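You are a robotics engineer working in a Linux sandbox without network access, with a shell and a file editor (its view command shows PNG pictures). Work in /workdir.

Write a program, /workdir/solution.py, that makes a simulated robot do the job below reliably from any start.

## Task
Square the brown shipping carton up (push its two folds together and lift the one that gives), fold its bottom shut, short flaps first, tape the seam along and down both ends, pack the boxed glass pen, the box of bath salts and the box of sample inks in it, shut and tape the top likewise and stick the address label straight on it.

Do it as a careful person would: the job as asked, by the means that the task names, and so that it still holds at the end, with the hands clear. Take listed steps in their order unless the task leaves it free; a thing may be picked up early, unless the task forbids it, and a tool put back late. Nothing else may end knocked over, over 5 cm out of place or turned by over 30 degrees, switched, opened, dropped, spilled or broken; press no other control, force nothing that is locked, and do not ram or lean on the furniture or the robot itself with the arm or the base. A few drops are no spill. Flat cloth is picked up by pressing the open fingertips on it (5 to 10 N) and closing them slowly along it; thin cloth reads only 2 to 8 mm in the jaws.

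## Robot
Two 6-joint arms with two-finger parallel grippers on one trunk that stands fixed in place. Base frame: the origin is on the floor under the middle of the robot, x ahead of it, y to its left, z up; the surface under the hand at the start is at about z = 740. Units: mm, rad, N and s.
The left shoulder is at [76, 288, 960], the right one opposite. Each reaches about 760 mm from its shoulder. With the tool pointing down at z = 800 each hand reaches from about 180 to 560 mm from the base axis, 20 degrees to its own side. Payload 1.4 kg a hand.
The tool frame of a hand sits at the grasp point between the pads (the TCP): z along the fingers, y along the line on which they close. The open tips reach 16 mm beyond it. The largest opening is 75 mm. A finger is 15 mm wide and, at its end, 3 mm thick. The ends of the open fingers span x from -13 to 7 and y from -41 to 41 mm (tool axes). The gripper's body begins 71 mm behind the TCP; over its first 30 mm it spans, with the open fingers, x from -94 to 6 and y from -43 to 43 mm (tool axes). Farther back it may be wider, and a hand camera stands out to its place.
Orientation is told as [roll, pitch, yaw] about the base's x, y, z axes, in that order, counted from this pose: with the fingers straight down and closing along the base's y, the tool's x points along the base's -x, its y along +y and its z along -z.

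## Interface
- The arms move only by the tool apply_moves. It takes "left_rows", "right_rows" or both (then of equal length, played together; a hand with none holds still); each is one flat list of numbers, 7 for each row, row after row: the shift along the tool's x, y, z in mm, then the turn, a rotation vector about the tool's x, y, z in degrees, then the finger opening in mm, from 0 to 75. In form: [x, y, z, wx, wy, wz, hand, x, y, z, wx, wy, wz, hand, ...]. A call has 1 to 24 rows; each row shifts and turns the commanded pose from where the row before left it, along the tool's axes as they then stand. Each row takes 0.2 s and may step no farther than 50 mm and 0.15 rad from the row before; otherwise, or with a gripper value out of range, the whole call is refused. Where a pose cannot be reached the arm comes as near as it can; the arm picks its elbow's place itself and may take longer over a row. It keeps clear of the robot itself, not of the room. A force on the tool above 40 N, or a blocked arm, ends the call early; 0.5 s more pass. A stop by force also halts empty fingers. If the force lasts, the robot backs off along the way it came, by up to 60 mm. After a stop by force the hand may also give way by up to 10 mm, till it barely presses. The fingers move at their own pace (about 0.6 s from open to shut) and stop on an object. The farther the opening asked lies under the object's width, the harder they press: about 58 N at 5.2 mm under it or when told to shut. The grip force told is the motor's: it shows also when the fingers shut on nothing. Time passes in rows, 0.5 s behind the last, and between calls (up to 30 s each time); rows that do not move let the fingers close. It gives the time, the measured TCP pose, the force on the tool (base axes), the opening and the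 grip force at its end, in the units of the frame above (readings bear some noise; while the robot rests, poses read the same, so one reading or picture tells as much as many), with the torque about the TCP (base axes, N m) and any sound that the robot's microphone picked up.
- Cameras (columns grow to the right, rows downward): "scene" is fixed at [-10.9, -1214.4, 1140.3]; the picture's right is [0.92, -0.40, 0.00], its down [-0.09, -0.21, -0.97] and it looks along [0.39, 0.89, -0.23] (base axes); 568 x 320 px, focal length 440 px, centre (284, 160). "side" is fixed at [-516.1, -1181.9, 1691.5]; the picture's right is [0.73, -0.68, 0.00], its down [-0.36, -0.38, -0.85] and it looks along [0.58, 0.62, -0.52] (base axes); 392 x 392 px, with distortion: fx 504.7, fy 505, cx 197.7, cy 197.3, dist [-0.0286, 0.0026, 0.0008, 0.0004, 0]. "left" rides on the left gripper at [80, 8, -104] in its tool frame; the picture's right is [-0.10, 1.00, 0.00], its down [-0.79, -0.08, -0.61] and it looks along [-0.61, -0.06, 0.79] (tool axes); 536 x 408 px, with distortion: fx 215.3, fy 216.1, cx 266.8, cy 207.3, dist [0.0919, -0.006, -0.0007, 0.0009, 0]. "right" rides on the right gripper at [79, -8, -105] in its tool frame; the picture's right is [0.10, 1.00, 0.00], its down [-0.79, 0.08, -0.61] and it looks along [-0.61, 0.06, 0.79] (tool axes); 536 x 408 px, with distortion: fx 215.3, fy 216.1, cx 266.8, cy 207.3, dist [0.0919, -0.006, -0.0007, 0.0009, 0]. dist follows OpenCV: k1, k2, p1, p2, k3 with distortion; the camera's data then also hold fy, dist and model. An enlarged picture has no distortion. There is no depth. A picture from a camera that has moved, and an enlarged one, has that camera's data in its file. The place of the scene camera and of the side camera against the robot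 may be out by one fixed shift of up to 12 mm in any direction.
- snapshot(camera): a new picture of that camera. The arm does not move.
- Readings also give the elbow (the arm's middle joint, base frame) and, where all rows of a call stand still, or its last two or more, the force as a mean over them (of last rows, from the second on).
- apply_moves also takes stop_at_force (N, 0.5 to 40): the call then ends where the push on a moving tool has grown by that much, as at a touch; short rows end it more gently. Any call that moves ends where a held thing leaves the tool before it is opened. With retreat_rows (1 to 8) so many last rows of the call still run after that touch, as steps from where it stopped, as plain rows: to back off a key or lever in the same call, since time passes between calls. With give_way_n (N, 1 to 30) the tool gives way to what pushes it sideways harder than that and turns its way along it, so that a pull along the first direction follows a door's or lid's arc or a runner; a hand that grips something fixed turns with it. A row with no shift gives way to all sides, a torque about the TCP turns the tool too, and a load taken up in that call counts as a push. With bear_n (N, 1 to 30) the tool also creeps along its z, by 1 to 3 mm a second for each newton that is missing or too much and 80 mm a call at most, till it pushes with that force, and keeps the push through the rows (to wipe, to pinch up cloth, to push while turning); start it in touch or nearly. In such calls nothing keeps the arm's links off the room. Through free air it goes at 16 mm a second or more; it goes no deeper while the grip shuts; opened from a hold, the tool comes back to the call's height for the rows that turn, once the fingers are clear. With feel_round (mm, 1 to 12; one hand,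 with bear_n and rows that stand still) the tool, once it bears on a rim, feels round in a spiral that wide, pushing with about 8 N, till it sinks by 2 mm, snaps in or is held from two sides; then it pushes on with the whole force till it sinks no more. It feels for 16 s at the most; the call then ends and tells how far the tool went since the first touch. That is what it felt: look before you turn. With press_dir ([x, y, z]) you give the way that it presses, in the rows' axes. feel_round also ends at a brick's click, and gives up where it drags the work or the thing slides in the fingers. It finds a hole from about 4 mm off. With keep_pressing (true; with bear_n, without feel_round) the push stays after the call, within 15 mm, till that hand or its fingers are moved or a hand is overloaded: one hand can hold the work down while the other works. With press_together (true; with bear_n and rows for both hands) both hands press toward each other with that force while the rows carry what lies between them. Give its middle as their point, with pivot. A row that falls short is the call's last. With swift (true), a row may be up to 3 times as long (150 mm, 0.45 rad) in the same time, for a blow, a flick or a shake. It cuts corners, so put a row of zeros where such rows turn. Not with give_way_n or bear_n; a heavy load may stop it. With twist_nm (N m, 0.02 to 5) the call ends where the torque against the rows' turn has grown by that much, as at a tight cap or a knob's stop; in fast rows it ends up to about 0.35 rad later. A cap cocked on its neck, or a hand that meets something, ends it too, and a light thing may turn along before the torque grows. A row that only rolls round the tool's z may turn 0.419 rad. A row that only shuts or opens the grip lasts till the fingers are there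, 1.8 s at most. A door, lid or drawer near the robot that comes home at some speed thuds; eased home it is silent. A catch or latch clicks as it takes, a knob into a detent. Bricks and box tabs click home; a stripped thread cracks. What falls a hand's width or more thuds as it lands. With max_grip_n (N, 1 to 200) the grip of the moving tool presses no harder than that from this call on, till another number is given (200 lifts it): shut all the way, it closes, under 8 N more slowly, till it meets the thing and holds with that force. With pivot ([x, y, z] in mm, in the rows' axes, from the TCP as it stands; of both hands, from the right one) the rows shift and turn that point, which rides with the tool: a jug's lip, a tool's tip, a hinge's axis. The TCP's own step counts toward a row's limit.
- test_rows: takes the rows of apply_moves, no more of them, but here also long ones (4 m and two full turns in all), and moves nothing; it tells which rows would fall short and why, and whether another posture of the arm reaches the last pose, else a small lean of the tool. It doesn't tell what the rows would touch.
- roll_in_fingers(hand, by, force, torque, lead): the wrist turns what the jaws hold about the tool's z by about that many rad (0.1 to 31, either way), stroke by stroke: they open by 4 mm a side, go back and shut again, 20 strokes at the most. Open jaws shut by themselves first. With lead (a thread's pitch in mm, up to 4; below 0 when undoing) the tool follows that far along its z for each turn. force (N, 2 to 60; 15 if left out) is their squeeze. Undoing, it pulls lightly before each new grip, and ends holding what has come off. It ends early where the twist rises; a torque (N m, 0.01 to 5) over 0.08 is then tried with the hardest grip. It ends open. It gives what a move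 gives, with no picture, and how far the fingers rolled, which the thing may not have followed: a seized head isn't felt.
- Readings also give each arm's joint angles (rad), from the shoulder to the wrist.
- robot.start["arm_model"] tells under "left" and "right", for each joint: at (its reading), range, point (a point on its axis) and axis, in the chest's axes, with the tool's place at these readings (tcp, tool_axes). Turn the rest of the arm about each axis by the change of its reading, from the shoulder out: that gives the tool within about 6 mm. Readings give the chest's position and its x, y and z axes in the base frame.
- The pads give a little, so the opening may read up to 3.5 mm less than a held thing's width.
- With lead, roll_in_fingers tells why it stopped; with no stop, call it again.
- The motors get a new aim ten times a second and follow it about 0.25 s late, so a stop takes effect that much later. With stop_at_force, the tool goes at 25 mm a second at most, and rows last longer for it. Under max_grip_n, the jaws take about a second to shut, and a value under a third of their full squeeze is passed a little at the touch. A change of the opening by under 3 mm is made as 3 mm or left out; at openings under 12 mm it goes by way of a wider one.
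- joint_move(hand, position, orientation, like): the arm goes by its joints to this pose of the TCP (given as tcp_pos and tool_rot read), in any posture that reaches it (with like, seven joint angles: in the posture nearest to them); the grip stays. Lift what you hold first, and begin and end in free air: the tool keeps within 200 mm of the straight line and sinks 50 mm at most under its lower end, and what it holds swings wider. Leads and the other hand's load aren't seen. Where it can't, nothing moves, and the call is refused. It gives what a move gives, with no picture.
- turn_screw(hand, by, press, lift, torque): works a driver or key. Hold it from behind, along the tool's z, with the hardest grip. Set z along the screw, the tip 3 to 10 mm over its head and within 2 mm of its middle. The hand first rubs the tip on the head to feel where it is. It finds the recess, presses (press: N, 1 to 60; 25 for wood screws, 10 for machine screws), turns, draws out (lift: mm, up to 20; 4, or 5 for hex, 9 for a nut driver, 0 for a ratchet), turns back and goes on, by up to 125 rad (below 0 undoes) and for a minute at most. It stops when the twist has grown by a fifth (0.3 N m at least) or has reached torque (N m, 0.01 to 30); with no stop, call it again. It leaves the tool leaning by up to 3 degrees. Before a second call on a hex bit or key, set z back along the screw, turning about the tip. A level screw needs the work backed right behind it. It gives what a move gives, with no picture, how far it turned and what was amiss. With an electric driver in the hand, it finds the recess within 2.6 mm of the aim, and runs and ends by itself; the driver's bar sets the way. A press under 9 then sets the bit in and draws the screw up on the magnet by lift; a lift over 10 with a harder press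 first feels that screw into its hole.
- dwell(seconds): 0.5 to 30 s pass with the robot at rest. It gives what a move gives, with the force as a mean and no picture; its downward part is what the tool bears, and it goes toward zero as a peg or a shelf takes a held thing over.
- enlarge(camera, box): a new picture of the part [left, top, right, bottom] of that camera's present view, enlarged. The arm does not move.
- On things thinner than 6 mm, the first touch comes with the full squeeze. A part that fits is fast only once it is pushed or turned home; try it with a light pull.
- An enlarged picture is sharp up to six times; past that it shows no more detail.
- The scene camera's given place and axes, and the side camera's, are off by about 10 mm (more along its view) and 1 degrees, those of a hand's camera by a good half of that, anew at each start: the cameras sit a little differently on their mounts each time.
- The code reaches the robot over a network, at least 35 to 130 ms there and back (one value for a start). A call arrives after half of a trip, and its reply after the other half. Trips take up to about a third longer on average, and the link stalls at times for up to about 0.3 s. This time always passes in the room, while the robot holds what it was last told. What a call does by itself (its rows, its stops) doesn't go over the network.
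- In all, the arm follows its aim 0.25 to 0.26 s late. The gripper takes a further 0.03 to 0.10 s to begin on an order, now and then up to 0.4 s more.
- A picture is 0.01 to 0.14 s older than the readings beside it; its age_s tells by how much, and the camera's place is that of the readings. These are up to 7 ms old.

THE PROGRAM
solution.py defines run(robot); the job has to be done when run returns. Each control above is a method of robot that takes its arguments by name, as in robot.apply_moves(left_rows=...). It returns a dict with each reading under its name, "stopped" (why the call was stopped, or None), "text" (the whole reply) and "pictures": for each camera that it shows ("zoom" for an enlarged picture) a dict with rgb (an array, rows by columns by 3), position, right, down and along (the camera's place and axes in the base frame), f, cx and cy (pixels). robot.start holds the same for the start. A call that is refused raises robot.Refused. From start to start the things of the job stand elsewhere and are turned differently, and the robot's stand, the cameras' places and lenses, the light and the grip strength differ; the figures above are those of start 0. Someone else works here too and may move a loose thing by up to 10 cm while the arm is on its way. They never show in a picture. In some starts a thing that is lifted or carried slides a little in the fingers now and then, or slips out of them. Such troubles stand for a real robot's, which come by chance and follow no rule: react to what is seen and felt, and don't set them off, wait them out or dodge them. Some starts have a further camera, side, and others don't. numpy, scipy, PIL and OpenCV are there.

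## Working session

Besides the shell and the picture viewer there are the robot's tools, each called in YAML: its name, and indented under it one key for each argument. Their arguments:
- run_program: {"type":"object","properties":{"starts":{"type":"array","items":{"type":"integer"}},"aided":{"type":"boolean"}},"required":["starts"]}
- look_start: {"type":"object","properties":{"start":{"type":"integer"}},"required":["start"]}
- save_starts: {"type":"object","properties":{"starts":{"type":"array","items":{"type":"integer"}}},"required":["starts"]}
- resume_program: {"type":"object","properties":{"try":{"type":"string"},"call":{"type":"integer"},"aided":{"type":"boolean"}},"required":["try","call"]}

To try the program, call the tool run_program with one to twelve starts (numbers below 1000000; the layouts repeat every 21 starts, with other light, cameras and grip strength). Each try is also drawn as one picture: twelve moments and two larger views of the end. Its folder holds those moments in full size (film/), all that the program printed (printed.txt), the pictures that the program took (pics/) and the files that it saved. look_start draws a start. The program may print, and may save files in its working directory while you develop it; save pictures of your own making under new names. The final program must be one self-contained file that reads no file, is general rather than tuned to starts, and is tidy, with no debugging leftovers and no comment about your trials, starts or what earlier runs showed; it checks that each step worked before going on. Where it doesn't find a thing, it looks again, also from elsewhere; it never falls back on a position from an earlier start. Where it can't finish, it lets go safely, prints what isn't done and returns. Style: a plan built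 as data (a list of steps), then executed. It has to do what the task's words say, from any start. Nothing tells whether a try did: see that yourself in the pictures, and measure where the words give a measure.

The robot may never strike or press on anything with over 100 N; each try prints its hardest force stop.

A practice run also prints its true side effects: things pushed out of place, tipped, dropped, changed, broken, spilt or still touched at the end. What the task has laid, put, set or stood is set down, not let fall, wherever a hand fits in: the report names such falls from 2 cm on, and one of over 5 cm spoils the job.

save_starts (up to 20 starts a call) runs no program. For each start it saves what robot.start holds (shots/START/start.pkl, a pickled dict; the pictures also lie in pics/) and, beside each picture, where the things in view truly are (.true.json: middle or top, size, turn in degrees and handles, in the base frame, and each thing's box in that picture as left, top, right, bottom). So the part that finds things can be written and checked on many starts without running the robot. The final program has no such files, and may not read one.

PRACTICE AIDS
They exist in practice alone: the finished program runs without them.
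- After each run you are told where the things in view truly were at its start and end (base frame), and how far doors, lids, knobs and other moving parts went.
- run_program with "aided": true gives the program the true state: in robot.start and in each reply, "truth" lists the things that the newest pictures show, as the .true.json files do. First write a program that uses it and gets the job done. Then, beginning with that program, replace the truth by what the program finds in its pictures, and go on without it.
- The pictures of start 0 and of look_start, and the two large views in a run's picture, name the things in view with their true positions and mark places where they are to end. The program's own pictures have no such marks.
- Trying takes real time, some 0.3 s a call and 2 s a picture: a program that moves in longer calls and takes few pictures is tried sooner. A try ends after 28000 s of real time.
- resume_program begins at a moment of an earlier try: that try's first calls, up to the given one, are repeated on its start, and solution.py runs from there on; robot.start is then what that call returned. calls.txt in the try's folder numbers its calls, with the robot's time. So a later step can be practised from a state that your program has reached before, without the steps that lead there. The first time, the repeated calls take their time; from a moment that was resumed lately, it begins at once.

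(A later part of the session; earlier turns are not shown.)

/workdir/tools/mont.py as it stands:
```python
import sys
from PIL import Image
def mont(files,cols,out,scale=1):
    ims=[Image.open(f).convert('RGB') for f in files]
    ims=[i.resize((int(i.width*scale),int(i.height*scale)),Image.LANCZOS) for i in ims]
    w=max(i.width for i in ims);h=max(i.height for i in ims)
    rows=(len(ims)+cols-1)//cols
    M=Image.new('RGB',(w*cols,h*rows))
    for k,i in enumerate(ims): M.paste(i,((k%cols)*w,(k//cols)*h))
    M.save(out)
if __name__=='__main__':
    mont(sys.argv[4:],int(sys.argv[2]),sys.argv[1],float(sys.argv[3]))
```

View /tmp/m.png

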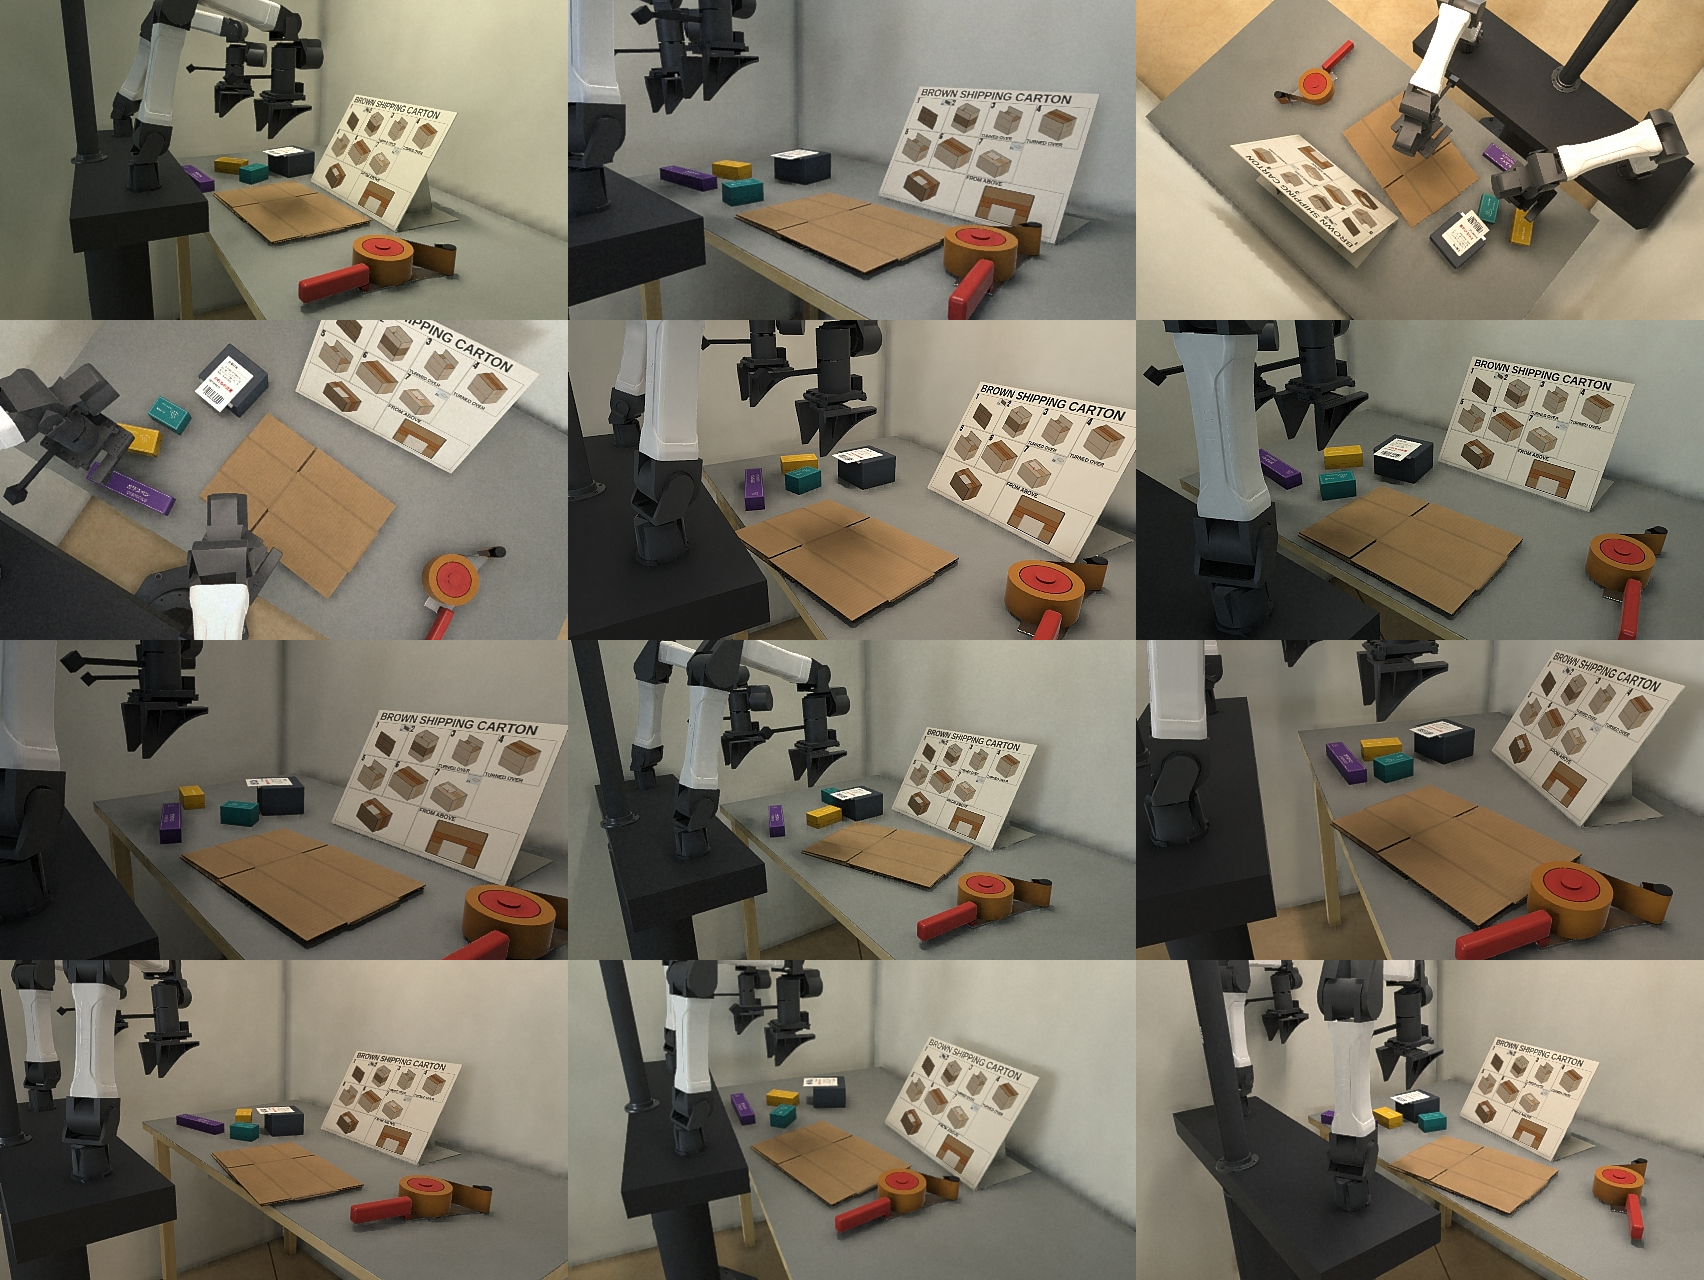

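```bash
cd /workdir; cat > solution.py <<'E'
import numpy as np, json
from PIL import Image
def run(robot):
    print(json.dumps(robot.start.get('truth')))
    print([m for m in dir(robot) if not m.startswith('__')])
    for i,(c,b) in enumerate([('scene',[340,50,568,230]),('scene',[370,55,470,135]),('scene',[450,70,568,160]),('scene',[350,110,470,200]),('scene',[420,130,540,220]),('scene',[410,200,568,320]),('scene',[150,100,340,200]),('scene',[160,160,400,310])]):
        r=robot.enlarge(camera=c,box=b)
        p=r['pictures']['zoom']
        print({k:v for k,v in p.items() if k!='rgb'},p['rgb'].shape, r['text'])
E
```

```text
(no output)
```

run_program:
  starts: [4]
  aided: true

```text
start 4: the program ran to its end; ended at 1 s after 8 calls; force stops 0; side effects: none; picture: runs/002_start4/film.png
truly, at the start (base frame, mm): brown shipping carton middle [353.0, -154.0, 742.0], turned -77.0 degrees; boxed glass pen middle [313.0, 116.0, 756.0], turned 73.0 degrees; brown shipping carton inside top [305.0, -165.0, 818.0], turned -77.0 degrees; box of bath salts middle [478.0, 219.0, 760.0], turned -14.0 degrees; box of sample inks middle [436.0, 91.0, 762.0], turned -161.0 degrees; address label middle [581.0, 65.0, 815.0], turned -85.0 degrees; brown shipping carton left wall middle [344.0, -115.0, 748.0], turned to 2.0 degrees (shut 90.0, open 0.0); brown shipping carton front bottom flap middle [262.0, -175.0, 742.0], turned to 0.0 degrees (shut 90.0, open 0.0); brown shipping carton back wall middle [386.0, -301.0, 751.0], turned to 178.0 degrees (shut 90.0, open 0.0); brown shipping carton left bottom flap middle [257.0, -135.0, 748.0], turned to 0.0 degrees (shut 90.0, open 0.0); brown shipping carton back bottom flap middle [295.0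, -321.0, 751.0], turned to 0.0 degrees (shut 90.0, open 0.0); brown shipping carton front top flap middle [445.0, -134.0, 742.0], turned to 0.0 degrees (shut 90.0, open 0.0); brown shipping carton left top flap middle [432.0, -95.0, 748.0], turned to 0.0 degrees (shut 90.0, open 0.0); brown shipping carton right wall middle [395.0, -340.0, 744.0], turned to 2.0 degrees (shut 90.0, open 0.0); brown shipping carton back top flap middle [478.0, -280.0, 751.0], turned to 0.0 degrees (shut 90.0, open 0.0); brown shipping carton right bottom flap middle [307.0, -359.0, 744.0], turned to -0.0 degrees (shut 90.0, open 0.0)
truly, at the end (base frame, mm): brown shipping carton middle [353.0, -154.0, 742.0], turned -77.0 degrees; boxed glass pen middle [313.0, 116.0, 756.0], turned 73.0 degrees; brown shipping carton inside top [305.0, -165.0, 818.0], turned -77.0 degrees; box of bath salts middle [478.0, 219.0, 760.0], turned -14.0 degrees; box of sample inks middle [436.0, 91.0, 762.0], turned -161.0 degrees; address label middle [581.0, 65.0, 815.0], turned -85.0 degrees; brown shipping carton left wall middle [344.0, -115.0, 748.0], turned to 2.0 degrees (shut 90.0, open 0.0); brown shipping carton front bottom flap middle [262.0, -175.0, 742.0], turned to 0.0 degrees (shut 90.0, open 0.0); brown shipping carton back wall middle [386.0, -301.0, 751.0], turned to 178.0 degrees (shut 90.0, open 0.0); brown shipping carton left bottom flap middle [257.0, -135.0, 748.0], turned to 0.0 degrees (shut 90.0, open 0.0); brown shipping carton back bottom flap middle [295.0, -321.0, 751.0], turned to 0.0 degrees (shut 90.0, open 0.0); brown shipping carton front top flap middle [445.0, -134.0, 742.0], turned to 0.0 degrees (shut 90.0, open 0.0); brown shipping carton left top flap middle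 [432.0, -95.0, 748.0], turned to 0.0 degrees (shut 90.0, open 0.0); brown shipping carton right wall middle [395.0, -340.0, 744.0], turned to 2.0 degrees (shut 90.0, open 0.0); brown shipping carton back top flap middle [478.0, -280.0, 751.0], turned to 0.0 degrees (shut 90.0, open 0.0); brown shipping carton right bottom flap middle [307.0, -359.0, 744.0], turned to -0.0 degrees (shut 90.0, open 0.0)
truly, parts that move: brown shipping carton left wall turns from 90 (shut) to 0 (open) degrees: 2 at the start, 2 to 2 on the way, 2 at the end; brown shipping carton front bottom flap turns from 90 (shut) to 0 (open) degrees: 0 at the start, 0 to 0 on the way, 0 at the end; brown shipping carton back wall turns from 90 (shut) to 0 (open) degrees: 178 at the start, 178 to 178 on the way, 178 at the end; brown shipping carton left bottom flap turns from 90 (shut) to 0 (open) degrees: 0 at the start, 0 to 0 on the way, 0 at the end; brown shipping carton back bottom flap turns from 90 (shut) to 0 (open) degrees: 0 at the start, 0 to 0 on the way, 0 at the end; brown shipping carton front top flap turns from 90 (shut) to 0 (open) degrees: 0 at the start, 0 to 0 on the way, 0 at the end; brown shipping carton left top flap turns from 90 (shut) to 0 (open) degrees: 0 at the start, 0 to 0 on the way, 0 at the end; brown shipping carton right wall turns from 90 (shut) to 0 (open) degrees: 2 at the start, 2 to 2 on the way, 2 at the end
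axis": [-0.22, 0.98, -0.03], "pivot": [344.0, -351.0, 744.0], "now": -0.0, "shut_open": [90.0, 0.0]}]
['Refused', '_answer', '_n', 'start']
{'position': array([  20.7, -891.3, 1160.9]), 'right': array([ 0.873 , -0.4877,  0.    ]), 'down': array([-0.1708, -0.3058, -0.9367]), 'along': array([ 0.4568,  0.8177, -0.3503]), 'f': 781.5, 'cx': 63.1, 'cy': 195.6, 'age_s': 0.048} (320, 568, 3) 1.78 times; it has an f, cx and cy of its own
{'position': array([  20.7, -891.3, 1160.9]), 'right': array([ 0.873 , -0.4877,  0.    ]), 'down': array([-0.1708, -0.3058, -0.9367]), 'along': array([ 0.4568,  0.8177, -0.3503]), 'f': 1758.4, 'cx': -260.0, 'cy': 420.0, 'age_s': 0.044} (320, 568, 3) 4.00 times; it has an f, cx and cy of its own
{'position': array([  20.7, -891.3, 1160.9]), 'right': array([ 0.873 , -0.4877,  0.    ]), 'down': array([-0.1708, -0.3058, -0.9367]), 'along': array([ 0.4568,  0.8177, -0.3503]), 'f': 1563.0, 'cx': -441.8, 'cy': 320.0, 'age_s': 0.027} (320, 568, 3) 3.56 times; it has an f, cx and cy of its own
{'position': array([  20.7, -891.3, 1160.9]), 'right': array([ 0.873 , -0.4877,  0.    ]), 'down': array([-0.1708, -0.3058, -0.9367]), 'along': array([ 0.4568,  0.8177, -0.3503]), 'f': 1563.0, 'cx': -164.0, 'cy': 177.8, 'age_s': 0.054} (320, 568, 3) 3.56 times; it has an f, cx and cy of its own
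{'position': array([  20.7, -891.3, 1160.9]), 'right': array([ 0.873 , -0.4877,  0.    ]), 'down': array([-0.1708, -0.3058, -0.9367]), 'along': array([ 0.4568,  0.8177, -0.3503]), 'f': 1563.0, 'cx': -412.9, 'cy': 106.7, 'age_s': 0.027} (320, 568, 3) 3.56 times; it has an f, cx and cy of its own
{'position': array([  20.7, -891.3, 1160.9]), 'right': array([ 0.873 , -0.4877,  0.    ]), 'down': array([-0.1708, -0.3058, -0.9367]), 'along': array([ 0.4568,  0.8177, -0.3503]), 'f': 1172.3, 'cx': -189.3, 'cy': -106.7, 'age_s': 0.05} (320, 568, 3) 2.67 times; it has an f, cx and cy of its own
{'position': array([  20.7, -891.3, 1160.9]), 'right': array([ 0.873 , -0.4877,  0.    ]), 'down': array([-0.1708, -0.3058, -0.9367]), 'along': array([ 0.4568,  0.8177, -0.3503]), 'f': 1314.2, 'cx': 400.6, 'cy': 189.9, 'age_s': 0.033} (320, 568, 3) 2.99 times; it has an f, cx and cy of its own
{'position': array([  20.7, -891.3, 1160.9]), 'right': array([ 0.873 , -0.4877,  0.    ]), 'down': array([-0.1708, -0.3058, -0.9367]), 'along': array([ 0.4568,  0.8177, -0.3503]), 'f': 937.8, 'cx': 292.5, 'cy': 0.0, 'age_s': 0.043} (320, 568, 3) 2.13 times; it has an f, cx and cy of its own
```

```bash
cd /workdir; ls runs/002_start4 runs/002_start4/*/; cat runs/002_start4/calls.txt
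```

```text
runs/002_start4:
calls.txt
film
film.png
pics
printed.txt
solution.py

runs/002_start4/film/:
00_0s.png
01_0s.png
02_0s.png
03_0s.png
04_0s.png
05_0s.png
06_1s.png
07_1s.png
08_1s.png
09_1s.png
10_1s.png
11_1s.png

runs/002_start4/pics/:
000_left.json
000_left.png
000_right.json
000_right.png
000_scene.json
000_scene.png
000_side.json
000_side.png
001_zoom.json
001_zoom.png
002_zoom.json
002_zoom.png
003_zoom.json
003_zoom.png
004_zoom.json
004_zoom.png
005_zoom.json
005_zoom.png
006_zoom.json
006_zoom.png
007_zoom.json
007_zoom.png
008_zoom.json
008_zoom.png
1 0.1 s enlarge
2 0.2 s enlarge
3 0.4 s enlarge
4 0.5 s enlarge
5 0.7 s enlarge
6 0.9 s enlarge
7 1.0 s enlarge
8 1.3 s enlarge
```

View /workdir/runs/002_start4/film.png

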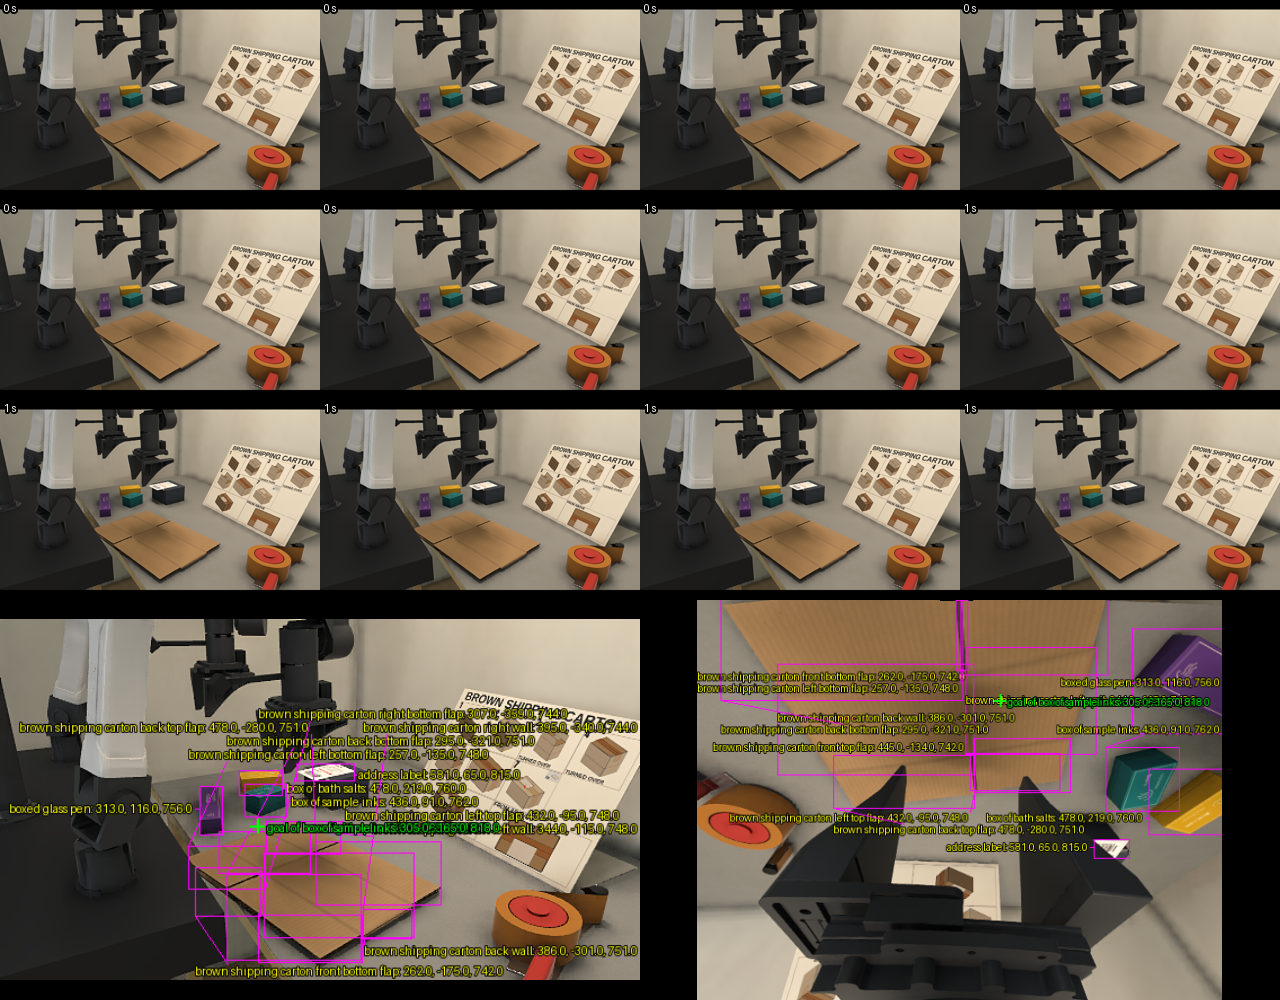

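```bash
cd /workdir; python3 tools/mont.py /tmp/m.png 2 1.5 runs/002_start4/pics/00{1,2,3,4,5,6,7,8}_zoom.png
```

```text
(no output)
```

View /tmp/m.png

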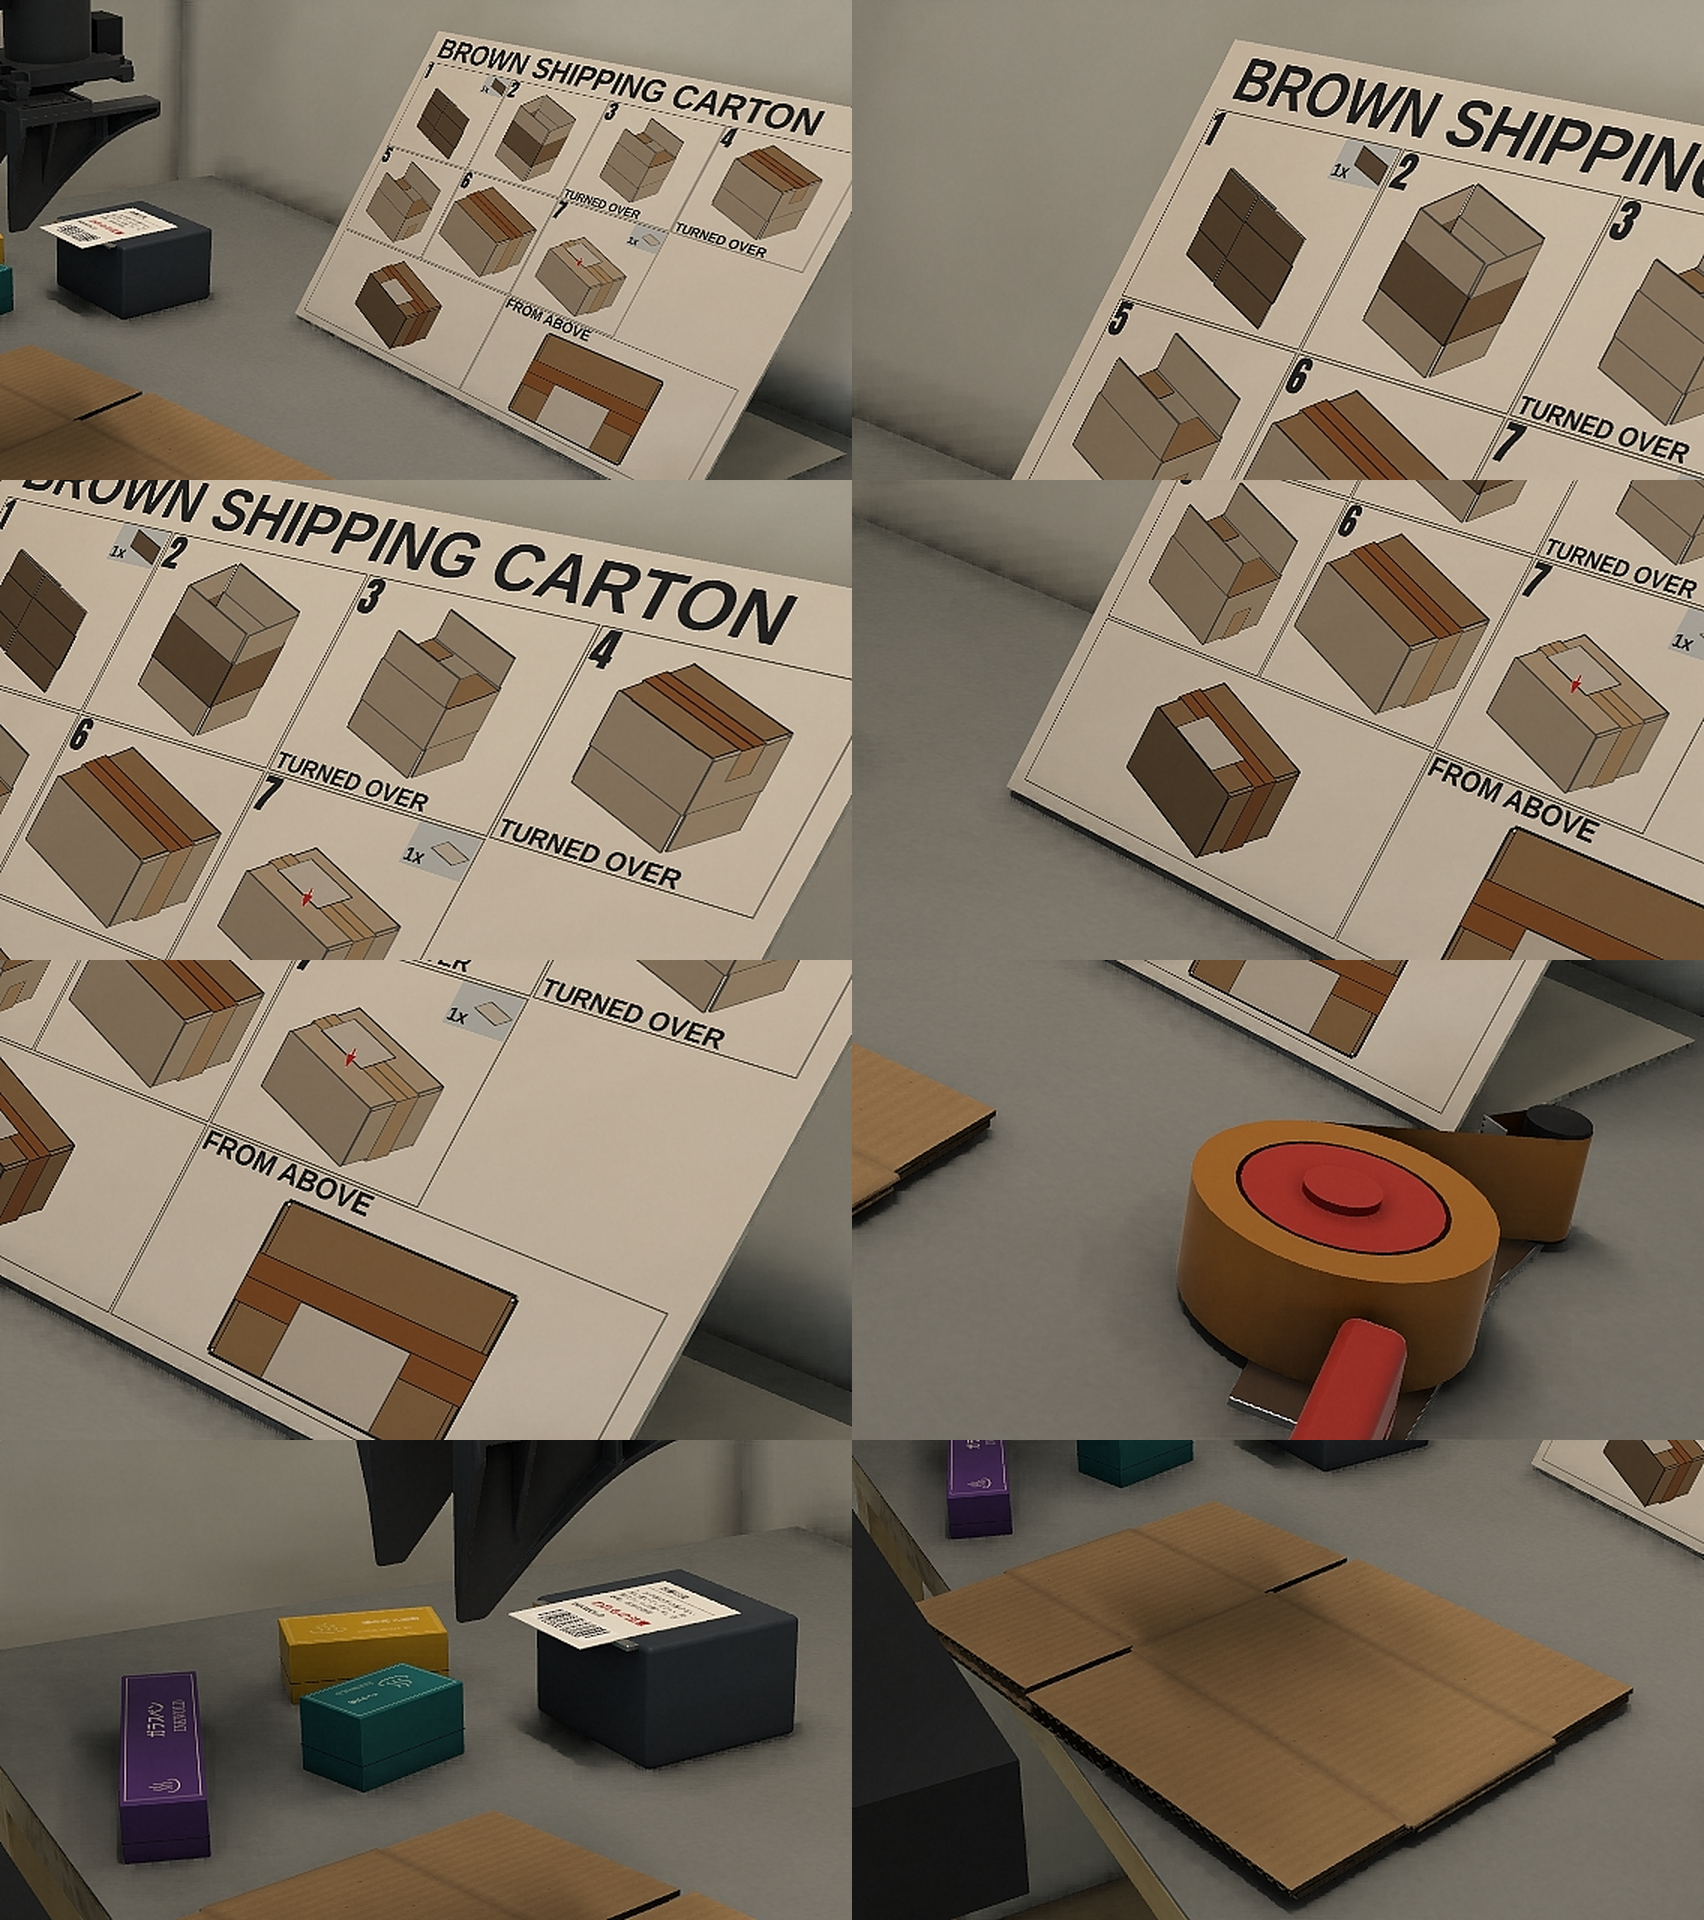

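```bash
cd /workdir; mkdir -p src exp; cat > src/kin.py <<'E'
import numpy as np
from scipy.spatial.transform import Rotation

DOWN = np.diag([-1.0, 1.0, -1.0])
X, Y, Z = np.eye(3)
JOINTS = [0, 1, 3, 4, 5, 6]


def unit(v):
    v = np.asarray(v, float)
    return v / np.linalg.norm(v)


def rot(axis, degrees):
    return Rotation.from_rotvec(unit(axis) * np.radians(degrees)).as_matrix()


def expm(w):
    a = np.sqrt(w[0] * w[0] + w[1] * w[1] + w[2] * w[2])
    if a < 1e-12:
        return np.eye(3)
    x, y, z = w / a
    k = np.array([[0, -z, y], [z, 0, -x], [-y, x, 0]])
    return np.eye(3) + np.sin(a) * k + (1 - np.cos(a)) * (k @ k)


def logm(r):
    return Rotation.from_matrix(r).as_rotvec()


def pose(p=(0, 0, 0), r=np.eye(3)):
    t = np.eye(4)
    t[:3, :3], t[:3, 3] = r, p
    return t


def inv(t):
    return pose(-t[:3, :3].T @ t[:3, 3], t[:3, :3].T)


def apply(t, points):
    return np.asarray(points, float) @ t[:3, :3].T + t[:3, 3]


def axes(z, x):
    """The rotation whose z axis is z and whose x axis is as near to x as it can be."""
    z = unit(z)
    x = unit(np.asarray(x, float) - z * np.dot(x, z))
    return np.column_stack([x, np.cross(z, x), z])


def blend(a, b, s):
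    return pose(a[:3, 3] + s * (b[:3, 3] - a[:3, 3]), a[:3, :3] @ expm(s * logm(a[:3, :3].T @ b[:3, :3])))


def gap(a, b):
    """Distance in mm and angle in degrees between two poses."""
    return np.linalg.norm(a[:3, 3] - b[:3, 3]), np.degrees(np.linalg.norm(logm(a[:3, :3].T @ b[:3, :3])))


class Chain:
    """The kinematics of one arm, in the base frame."""

    def __init__(self, model, chest):
        self.q0 = np.array(model["at"])[JOINTS]
        self.low, self.high = np.array(model["range"])[JOINTS].T
        self.points = apply(chest, np.array(model["point"])[JOINTS])
        self.axes = np.array([chest[:3, :3] @ unit(model["axis"][j]) for j in JOINTS])
        tool = np.array(model["tool_axes"])
        self.tool = chest @ pose(model["tcp"], axes(tool[2], tool[0]))

    def links(self, q):
        """The tool's pose, and each joint's point and axis."""
        r, p = np.eye(3), np.zeros(3)
        points, spins = np.empty((6, 3)), np.empty((6, 3))
        for j in range(6):
            points[j], spins[j] = r @ self.points[j] + p, r @ self.axes[j]
            r = r @ expm(self.axes[j] * (q[j] - self.q0[j]))
            p = points[j] - r @ self.points[j]
        return pose(p, r) @ self.tool, points, spins

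    def forward(self, q):
        return self.links(q)[0]

    def jacobian(self, q):
        t, points, spins = self.links(q)
        return t, np.vstack([np.cross(spins, t[:3, 3] - points).T, spins.T])

    def inverse(self, goal, q, margin=0.0):
        """The joint angles nearest to q that reach the goal, and by how many mm they miss it."""
        q = np.array(q, float)
        weight = np.array([1, 1, 1, 200, 200, 200.0])
        for _ in range(60):
            t, jac = self.jacobian(q)
            error = weight * np.r_[goal[:3, 3] - t[:3, 3], logm(goal[:3, :3] @ t[:3, :3].T)]
            if np.linalg.norm(error) < 0.02:
                break
            jac = jac * weight[:, None]
            step = np.linalg.solve(jac.T @ jac + 25 * np.eye(6), jac.T @ error)
            new = np.clip(q + step * min(1, 0.4 / np.abs(step).max()), self.low + margin, self.high - margin)
            if np.abs(new - q).max() < 1e-5:
                break
            q = new
        return q, np.linalg.norm(error)
E
cat > exp/base0.py <<'E'
import json, pickle, os, time
from PIL import Image
def tool_pose(r, h):
    return pose(r[h+'_tcp_pos'], Rotation.from_euler('xyz', r[h+'_tool_rot']).as_matrix() @ DOWN)
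class Bot:
    def __init__(s, robot):
        s.robot=robot; s.r=robot.start
        s.cmd={h:tool_pose(s.r,h) for h in ('left','right')}
        s.grip={h:75.0 for h in s.cmd}
        s.log=[]
    def note(s,r,what):
        s.r=r
        s.log.append((what,{h:s.cmd[h].copy() for h in s.cmd},{k:v for k,v in r.items() if k!='pictures'},{c:{k:v for k,v in p.items() if k!='rgb'} for c,p in r.get('pictures',{}).items()}))
    def go(s, step=40, ang=7, **kw):
        goals={h:kw.pop(h) for h in ('left','right') if h in kw}
        n=1
        for h,g in goals.items():
            d,a=gap(s.cmd[h],g); n=max(n,int(np.ceil(d/step)),int(np.ceil(a/ang)))
        st={h:s.cmd[h] for h in goals}
        for k0 in range(0,n,24):
            args={}
            for h,g in goals.items():
                rows=[]
                for k in range(k0,min(n,k0+24)):
                    t=blend(st[h],g,(k+1)/n); d=inv(s.cmd[h])@t; s.cmd[h]=t
                    rows+=[*d[:3,3],*np.degrees(logm(d[:3,:3])),s.grip[h]]
                args[h+'_rows']=[float(v) for v in rows]
            s.note(s.robot.apply_moves(**args,**kw),'move')
        for h in goals:
            m=tool_pose(s.r,h)
            print(h,'cmd',s.cmd[h][:3,3].round(1),'err',(m[:3,3]-s.cmd[h][:3,3]).round(1),np.degrees(logm(m[:3,:3]@s.cmd[h][:3,:3].T)).round(1),'F',s.r[h+'_contact_force'],s.r['stopped'],list(s.r.get('pictures',{})))
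    def snap(s,c):
        s.note(s.robot.snapshot(camera=c),'snap')
        return s.r['pictures'][c]
E
cat > exp/e1.py <<'E'
def run(robot):
    print(os.getcwd(), os.listdir('.'), os.path.exists('/workdir/src/kin.py'))
    b=Bot(robot)
    t0=time.time()
    b.go(right=pose([350,-258,1000],DOWN),left=pose([325,150,1000],DOWN))
    print(b.r['text'], b.r.keys(), time.time()-t0)
    for i in range(3): b.go(right=b.cmd['right'])
    b.go(right=pose([350,-258,1001],DOWN))
    b.go(right=pose([350,-258,1003],DOWN))
    b.go(right=pose([350,-258,1008],DOWN))
    b.go(right=pose([350,-258,1003],DOWN))
    b.go(right=pose([350,-258,1000],DOWN))
    b.go(right=pose([350,-258,990],DOWN))
    # views of the gun
    b.go(right=pose([480,-520,930],rot(Y,20)@DOWN))
    print(b.r['text'])
    b.snap('right'); print(b.r['text'], b.r.keys())
    b.note(robot.enlarge(camera='right',box=[130,20,400,230]),'zoom')
    b.go(right=pose([500,-560,860],rot(Y,0)@DOWN))
    b.snap('right')
    b.note(robot.enlarge(camera='right',box=[130,20,400,230]),'zoom')
    print(json.dumps([t for t in b.r['truth'] if 'gun' in t['name']]))
    print(time.time()-t0)
    pickle.dump(b.log,open('log.pkl','wb'))
E
cat src/kin.py exp/base0.py exp/e1.py > solution.py
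python3 - <<'E'
import json
for f in ['scene','side','right']:
    for t in json.load(open(f'/workdir/shots/8/pics/000_{f}.true.json'))['things']:
        if 'gun' in t['name']: print(t)
E
```

```text
{'name': 'red tape gun', 'centre': [509.0, -514.0, 769.0], 'size': [307.0, 125.0, 58.0], 'yaw': 3.0, 'tilt': 0, 'foot_top_z': [740.0, 798.0], 'handles': [[417.0, -536.0, 769.0]], 'box': [319, 221, 537, 320]}
{'name': 'red tape gun', 'centre': [509.0, -514.0, 769.0], 'size': [307.0, 125.0, 58.0], 'yaw': 3.0, 'tilt': 0, 'foot_top_z': [740.0, 798.0], 'handles': [[417.0, -536.0, 769.0]], 'box': [36, 98, 144, 159]}
{'name': 'red tape gun', 'centre': [509.0, -514.0, 769.0], 'size': [307.0, 125.0, 58.0], 'yaw': 3.0, 'tilt': 0, 'foot_top_z': [740.0, 798.0], 'handles': [[417.0, -536.0, 769.0]], 'box': [15, 83, 160, 260]}
```

run_program:
  starts: [8]
  aided: true

```text
start 8: the program ran to its end; ended at 12 s after 16 calls; force stops 0; side effects: none; picture: runs/003_start8/film.png
truly, at the start (base frame, mm): brown shipping carton middle [441.0, -200.0, 742.0], turned -69.0 degrees; boxed glass pen middle [366.0, 121.0, 756.0], turned -86.0 degrees; brown shipping carton inside top [395.0, -218.0, 818.0], turned -69.0 degrees; box of bath salts middle [471.0, 168.0, 760.0], turned 174.0 degrees; box of sample inks middle [463.0, 37.0, 762.0], turned 16.0 degrees; address label middle [606.0, 124.0, 815.0], turned -71.0 degrees; brown shipping carton left bottom flap middle [343.0, -195.0, 748.0], turned to 0.0 degrees (shut 90.0, open 0.0); brown shipping carton front bottom flap middle [353.0, -234.0, 742.0], turned to 0.0 degrees (shut 90.0, open 0.0); brown shipping carton left wall middle [427.0, -163.0, 748.0], turned to 2.0 degrees (shut 90.0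, open 0.0); brown shipping carton back bottom flap middle [407.0, -374.0, 751.0], turned to 0.0 degrees (shut 90.0, open 0.0); brown shipping carton back wall middle [494.0, -340.0, 751.0], turned to 178.0 degrees (shut 90.0, open 0.0); brown shipping carton right bottom flap middle [425.0, -410.0, 744.0], turned to -0.0 degrees (shut 90.0, open 0.0); brown shipping carton left top flap middle [511.0, -131.0, 748.0], turned to 0.0 degrees (shut 90.0, open 0.0); brown shipping carton front top flap middle [529.0, -167.0, 742.0], turned to 0.0 degrees (shut 90.0, open 0.0); brown shipping carton back top flap middle [582.0, -307.0, 751.0], turned to 0.0 degrees (shut 90.0, open 0.0); red tape gun middle [509.0, -514.0, 769.0], turned 3.0 degrees
truly, at the end (base frame, mm): brown shipping carton middle [441.0, -200.0, 742.0], turned -69.0 degrees; boxed glass pen middle [366.0, 121.0, 756.0], turned -86.0 degrees; brown shipping carton inside top [395.0, -218.0, 818.0], turned -69.0 degrees; box of bath salts middle [471.0, 168.0, 760.0], turned 174.0 degrees; box of sample inks middle [463.0, 37.0, 762.0], turned 16.0 degrees; address label middle [606.0, 124.0, 815.0], turned -71.0 degrees; brown shipping carton back bottom flap middle [407.0, -374.0, 751.0], turned to 0.0 degrees (shut 90.0, open 0.0); brown shipping carton right bottom flap middle [425.0, -410.0, 744.0], turned to -0.0 degrees (shut 90.0, open 0.0); brown shipping carton back wall middle [494.0, -340.0, 751.0], turned to 178.0 degrees (shut 90.0, open 0.0); red tape gun middle [509.0, -514.0, 769.0], turned 3.0 degrees; brown shipping carton back top flap middle [582.0, -307.0, 751.0], turned to 0.0 degrees (shut 90.0, open 0.0); brown shipping carton front bottom flap middle [353.0, -234.0, 742.0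], turned to 0.0 degrees (shut 90.0, open 0.0); brown shipping carton left bottom flap middle [343.0, -195.0, 748.0], turned to 0.0 degrees (shut 90.0, open 0.0); brown shipping carton left wall middle [427.0, -163.0, 748.0], turned to 2.0 degrees (shut 90.0, open 0.0); brown shipping carton front top flap middle [529.0, -167.0, 742.0], turned to 0.0 degrees (shut 90.0, open 0.0); brown shipping carton left top flap middle [511.0, -131.0, 748.0], turned to 0.0 degrees (shut 90.0, open 0.0)
truly, parts that move: brown shipping carton left bottom flap turns from 90 (shut) to 0 (open) degrees: 0 at the start, 0 to 0 on the way, 0 at the end; brown shipping carton front bottom flap turns from 90 (shut) to 0 (open) degrees: 0 at the start, 0 to 0 on the way, 0 at the end; brown shipping carton left wall turns from 90 (shut) to 0 (open) degrees: 2 at the start, 2 to 2 on the way, 2 at the end; brown shipping carton back bottom flap turns from 90 (shut) to 0 (open) degrees: 0 at the start, 0 to 0 on the way, 0 at the end; brown shipping carton back wall turns from 90 (shut) to 0 (open) degrees: 178 at the start, 178 to 178 on the way, 178 at the end; brown shipping carton right bottom flap turns from 90 (shut) to 0 (open) degrees: -0 at the start, -0 to -0 on the way, -0 at the end; brown shipping carton left top flap turns from 90 (shut) to 0 (open) degrees: 0 at the start, 0 to 0 on the way, 0 at the end; brown shipping carton front top flap turns from 90 (shut) to 0 (open) degrees: 0 at the start, 0 to 0 on the way, 0 at the end
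 'right_grip_width', 'right_grasp_force', 'right_joint angles', 'right_elbow', "left joints allow a turn about the tool's z of", "right joints allow a turn about the tool's z of", 'chest position', 'chest axes', 'truth', 'pictures']) 1.1923770904541016
right cmd [ 350. -258. 1000.] err [-1.9  2.6  0.1] [ 0.4 -0.2  0. ] F [-3.4, 0.7, -2.4] None []
right cmd [ 350. -258. 1000.] err [-1.8  2.5  0.1] [ 0.4 -0.2 -0.1] F [-3.2, -0.4, -1.6] None []
right cmd [ 350. -258. 1000.] err [-1.8  2.5  0.1] [ 0.4 -0.2 -0.1] F [-3.4, 1.0, -2.3] None []
right cmd [ 350. -258. 1001.] err [-1.   2.1  0.1] [ 0.4 -0.2 -0.1] F [-3.2, 0.1, -2.9] None []
right cmd [ 350. -258. 1003.] err [-0.5  1.9 -0.1] [ 0.4 -0.3 -0.1] F [-4.4, -0.2, -1.9] None []
right cmd [ 350. -258. 1008.] err [-0.5  1.5  1.3] [ 0.4 -0.3 -0.1] F [-4.4, -0.4, -2.7] None []
right cmd [ 350. -258. 1003.] err [0.5 1.8 3.9] [ 0.4 -0.5 -0.1] F [1.5, 0.5, 1.9] None []
right cmd [ 350. -258. 1000.] err [-0.2  1.5  3.7] [ 0.4 -0.2 -0.1] F [-0.8, 0.8, 2.1] None []
right cmd [ 350. -258.  990.] err [0.6 2.1 3.2] [ 0.4 -0.2 -0.1] F [1.0, -0.7, 1.8] None []
right cmd [ 480. -520.  930.] err [-84.1 166.3  40.3] [ -0.  -13.5  -0.1] F [-5.3, 1.7, -2.7] None []
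time: 10.7
left_tcp_pos: [322.9, 149.3, 1001.3]
left_tool_rot: [-0.005, -0.002, -0.003]
left_contact_force: [-3.7, 2.4, -1.7]
left_torque: [-0.02, -0.01, -0.06]
left_grip_width: 75.0
left_grasp_force: 0.0
left_joint angles: [0.456, 0.271, 0.0, 1.433, 1.435, 1.566, 0.45]
left_elbow: [140.9, 260.0, 1213.9]
right_tcp_pos: [395.9, -353.7, 970.3]
right_tool_rot: [0.0, 0.113, -0.002]
right_contact_force: [-5.3, 1.7, -2.7]
right_torque: [0.01, -0.03, -0.08]
right_grip_width: 75.0
right_grasp_force: 0.1
right_joint angles: [-0.134, 0.553, 0.0, 1.182, 1.518, 1.585, -0.133]
right_elbow: [217.1, -321.0, 1184.8]
right hand out of reach, approached as far as the arm can: row 4 (row 4: joint 4 at its end (1 is at the shoulder); short by 39.0 mm and 0.052 rad)
right joints allow a turn about the tool's z of: [2.269, -1.92]
chest position: [-0.1, -0.2, 960.0]
chest axes: [[1.0, 0.0, 0.0], [0.0, 1.0, 0.0], [0.0, 0.0, 1.0]]
taken dict_keys(['stopped', 'text', 'taken', 'truth', 'pictures'])
right cmd [ 500. -560.  860.] err [-67.9 164.9  41.6] [ -0.1 -12.3  -0.2] F [8.6, -1.3, -0.4] None []
[{"name": "red tape gun", "centre": [509.0, -514.0, 769.0], "size": [307.0, 125.0, 58.0], "yaw": 3.0, "tilt": 0, "foot_top_z": [740.0, 798.0], "handles": [[417.0, -536.0, 769.0]]}]
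9.172250032424927
```

```bash
cd /workdir; head -c 2500 runs/003_start8/printed.txt; ls runs/003_start8 runs/003_start8/pics; python3 tools/mont.py /tmp/m.png 2 1.3 runs/003_start8/pics/00{1,2,3,4}_*.png
```

```text
/workdir/runs/003_start8 ['.link', 'solution.py', 'printed.txt', 'pics'] True
left cmd [ 325.  150. 1000.] err [-2.5  0.   1.2] [-0.3  0.  -0.2] F [-6.7, 2.7, -4.3] None []
right cmd [ 350. -258. 1000.] err [-1.9  2.5  0.1] [ 0.4 -0.2  0. ] F [-2.8, 1.2, -2.2] None []
time: 2.2
left_tcp_pos: [322.5, 150.0, 1001.2]
left_tool_rot: [-0.005, 0.0, -0.003]
left_contact_force: [-6.7, 2.7, -4.3]
left_torque: [-0.06, -0.08, -0.01]
left_grip_width: 75.0
left_grasp_force: 0.2
left_joint angles: [0.454, 0.269, 0.0, 1.435, 1.436, 1.567, 0.45]
left_elbow: [141.0, 259.9, 1214.9]
right_tcp_pos: [348.1, -255.5, 1000.1]
right_tool_rot: [0.007, -0.003, 0.0]
right_contact_force: [-2.8, 1.2, -2.2]
right_torque: [0.05, 0.0, -0.02]
right_grip_width: 75.0
right_grasp_force: 0.1
right_joint angles: [0.131, 0.241, 0.0, 1.475, 1.422, 1.564, 0.131]
right_elbow: [141.9, -289.0, 1216.0]
left joints allow a turn about the tool's z of: [2.618, -1.571]
right joints allow a turn about the tool's z of: [1.92, -2.269]
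chest position: [-0.1, -0.2, 960.0]
chest axes: [[1.0, 0.0, 0.0], [0.0, 1.0, 0.0], [0.0, 0.0, 1.0]] dict_keys(['stopped', 'text', 'time', 'left_tcp_pos', 'left_tool_rot', 'left_contact_force', 'left_torque', 'left_grip_width', 'left_grasp_force', 'left_joint angles', 'left_elbow', 'right_tcp_pos', 'right_tool_rot', 'right_contact_force', 'right_torque', 'right_grip_width', 'right_grasp_force', 'right_joint angles', 'right_elbow', "left joints allow a turn about the tool's z of", "right joints allow a turn about the tool's z of", 'chest position', 'chest axes', 'truth', 'pictures']) 1.1923770904541016
right cmd [ 350. -258. 1000.] err [-1.9  2.6  0.1] [ 0.4 -0.2  0. ] F [-3.4, 0.7, -2.4] None []
right cmd [ 350. -258. 1000.] err [-1.8  2.5  0.1] [ 0.4 -0.2 -0.1] F [-3.2, -0.4, -1.6] None []
right cmd [ 350. -258. 1000.] err [-1.8  2.5  0.1] [ 0.4 -0.2 -0.1] F [-3.4, 1.0, -2.3] None []
right cmd [ 350. -258. 1001.] err [-1.   2.1  0.1] [ 0.4 -0.2 -0.1] F [-3.2, 0.1, -2.9] None []
right cmd [ 350. -258. 1003.] err [-0.5  1.9 -0.1] [ 0.4 -0.3 -0.1] F [-4.4, -0.2, -1.9] None []
right cmd [ 350. -258. 1008.] err [-0.5  1.5  1.3] [ 0.4 -0.3 -0.1] F [-4.4, -0.4, -2.7] None []
right cmd [ 350. -258. 1003.] err [0.5 1.8 3.9] [ 0.4 -0.5 -0.1] F [1.5, 0.5, 1.9] None []
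right cmd [ 350. -258. 1000.] err [-0.2  1.5  3.7] [ 0.4 -0.2 -0.1] F [-0.8, 0.8, 2.1] None []
right cmd [ 350. -258.  990.] err [0.6 2.1 3.2] [ 0.4 -0.2 -0.1] F [1.0, -0.7, 1.8] None []
right cmd [ 480. -520.  930.] err [-8runs/003_start8:
calls.txt
film
film.png
log.pkl
pics
printed.txt
solution.py

runs/003_start8/pics:
000_left.json
000_left.png
000_right.json
000_right.png
000_scene.json
000_scene.png
000_side.json
000_side.png
014_right.json
014_right.png
015_zoom.json
015_zoom.png
017_right.json
017_right.png
018_zoom.json
018_zoom.pngTraceback (most recent call last):
  File "/workdir/tools/mont.py", line 12, in <module>
    mont(sys.argv[4:],int(sys.argv[2]),sys.argv[1],float(sys.argv[3]))
    ~~~~^^^^^^^^^^^^^^^^^^^^^^^^^^^^^^^^^^^^^^^^^^^^^^^^^^^^^^^^^^^^^^
  File "/workdir/tools/mont.py", line 4, in mont
    ims=[Image.open(f).convert('RGB') for f in files]
         ~~~~~~~~~~^^^
    fp = builtins.open(filename, "rb")
FileNotFoundError: [Errno 2] No such file or directory: 'runs/003_start8/pics/001_*.png'
```

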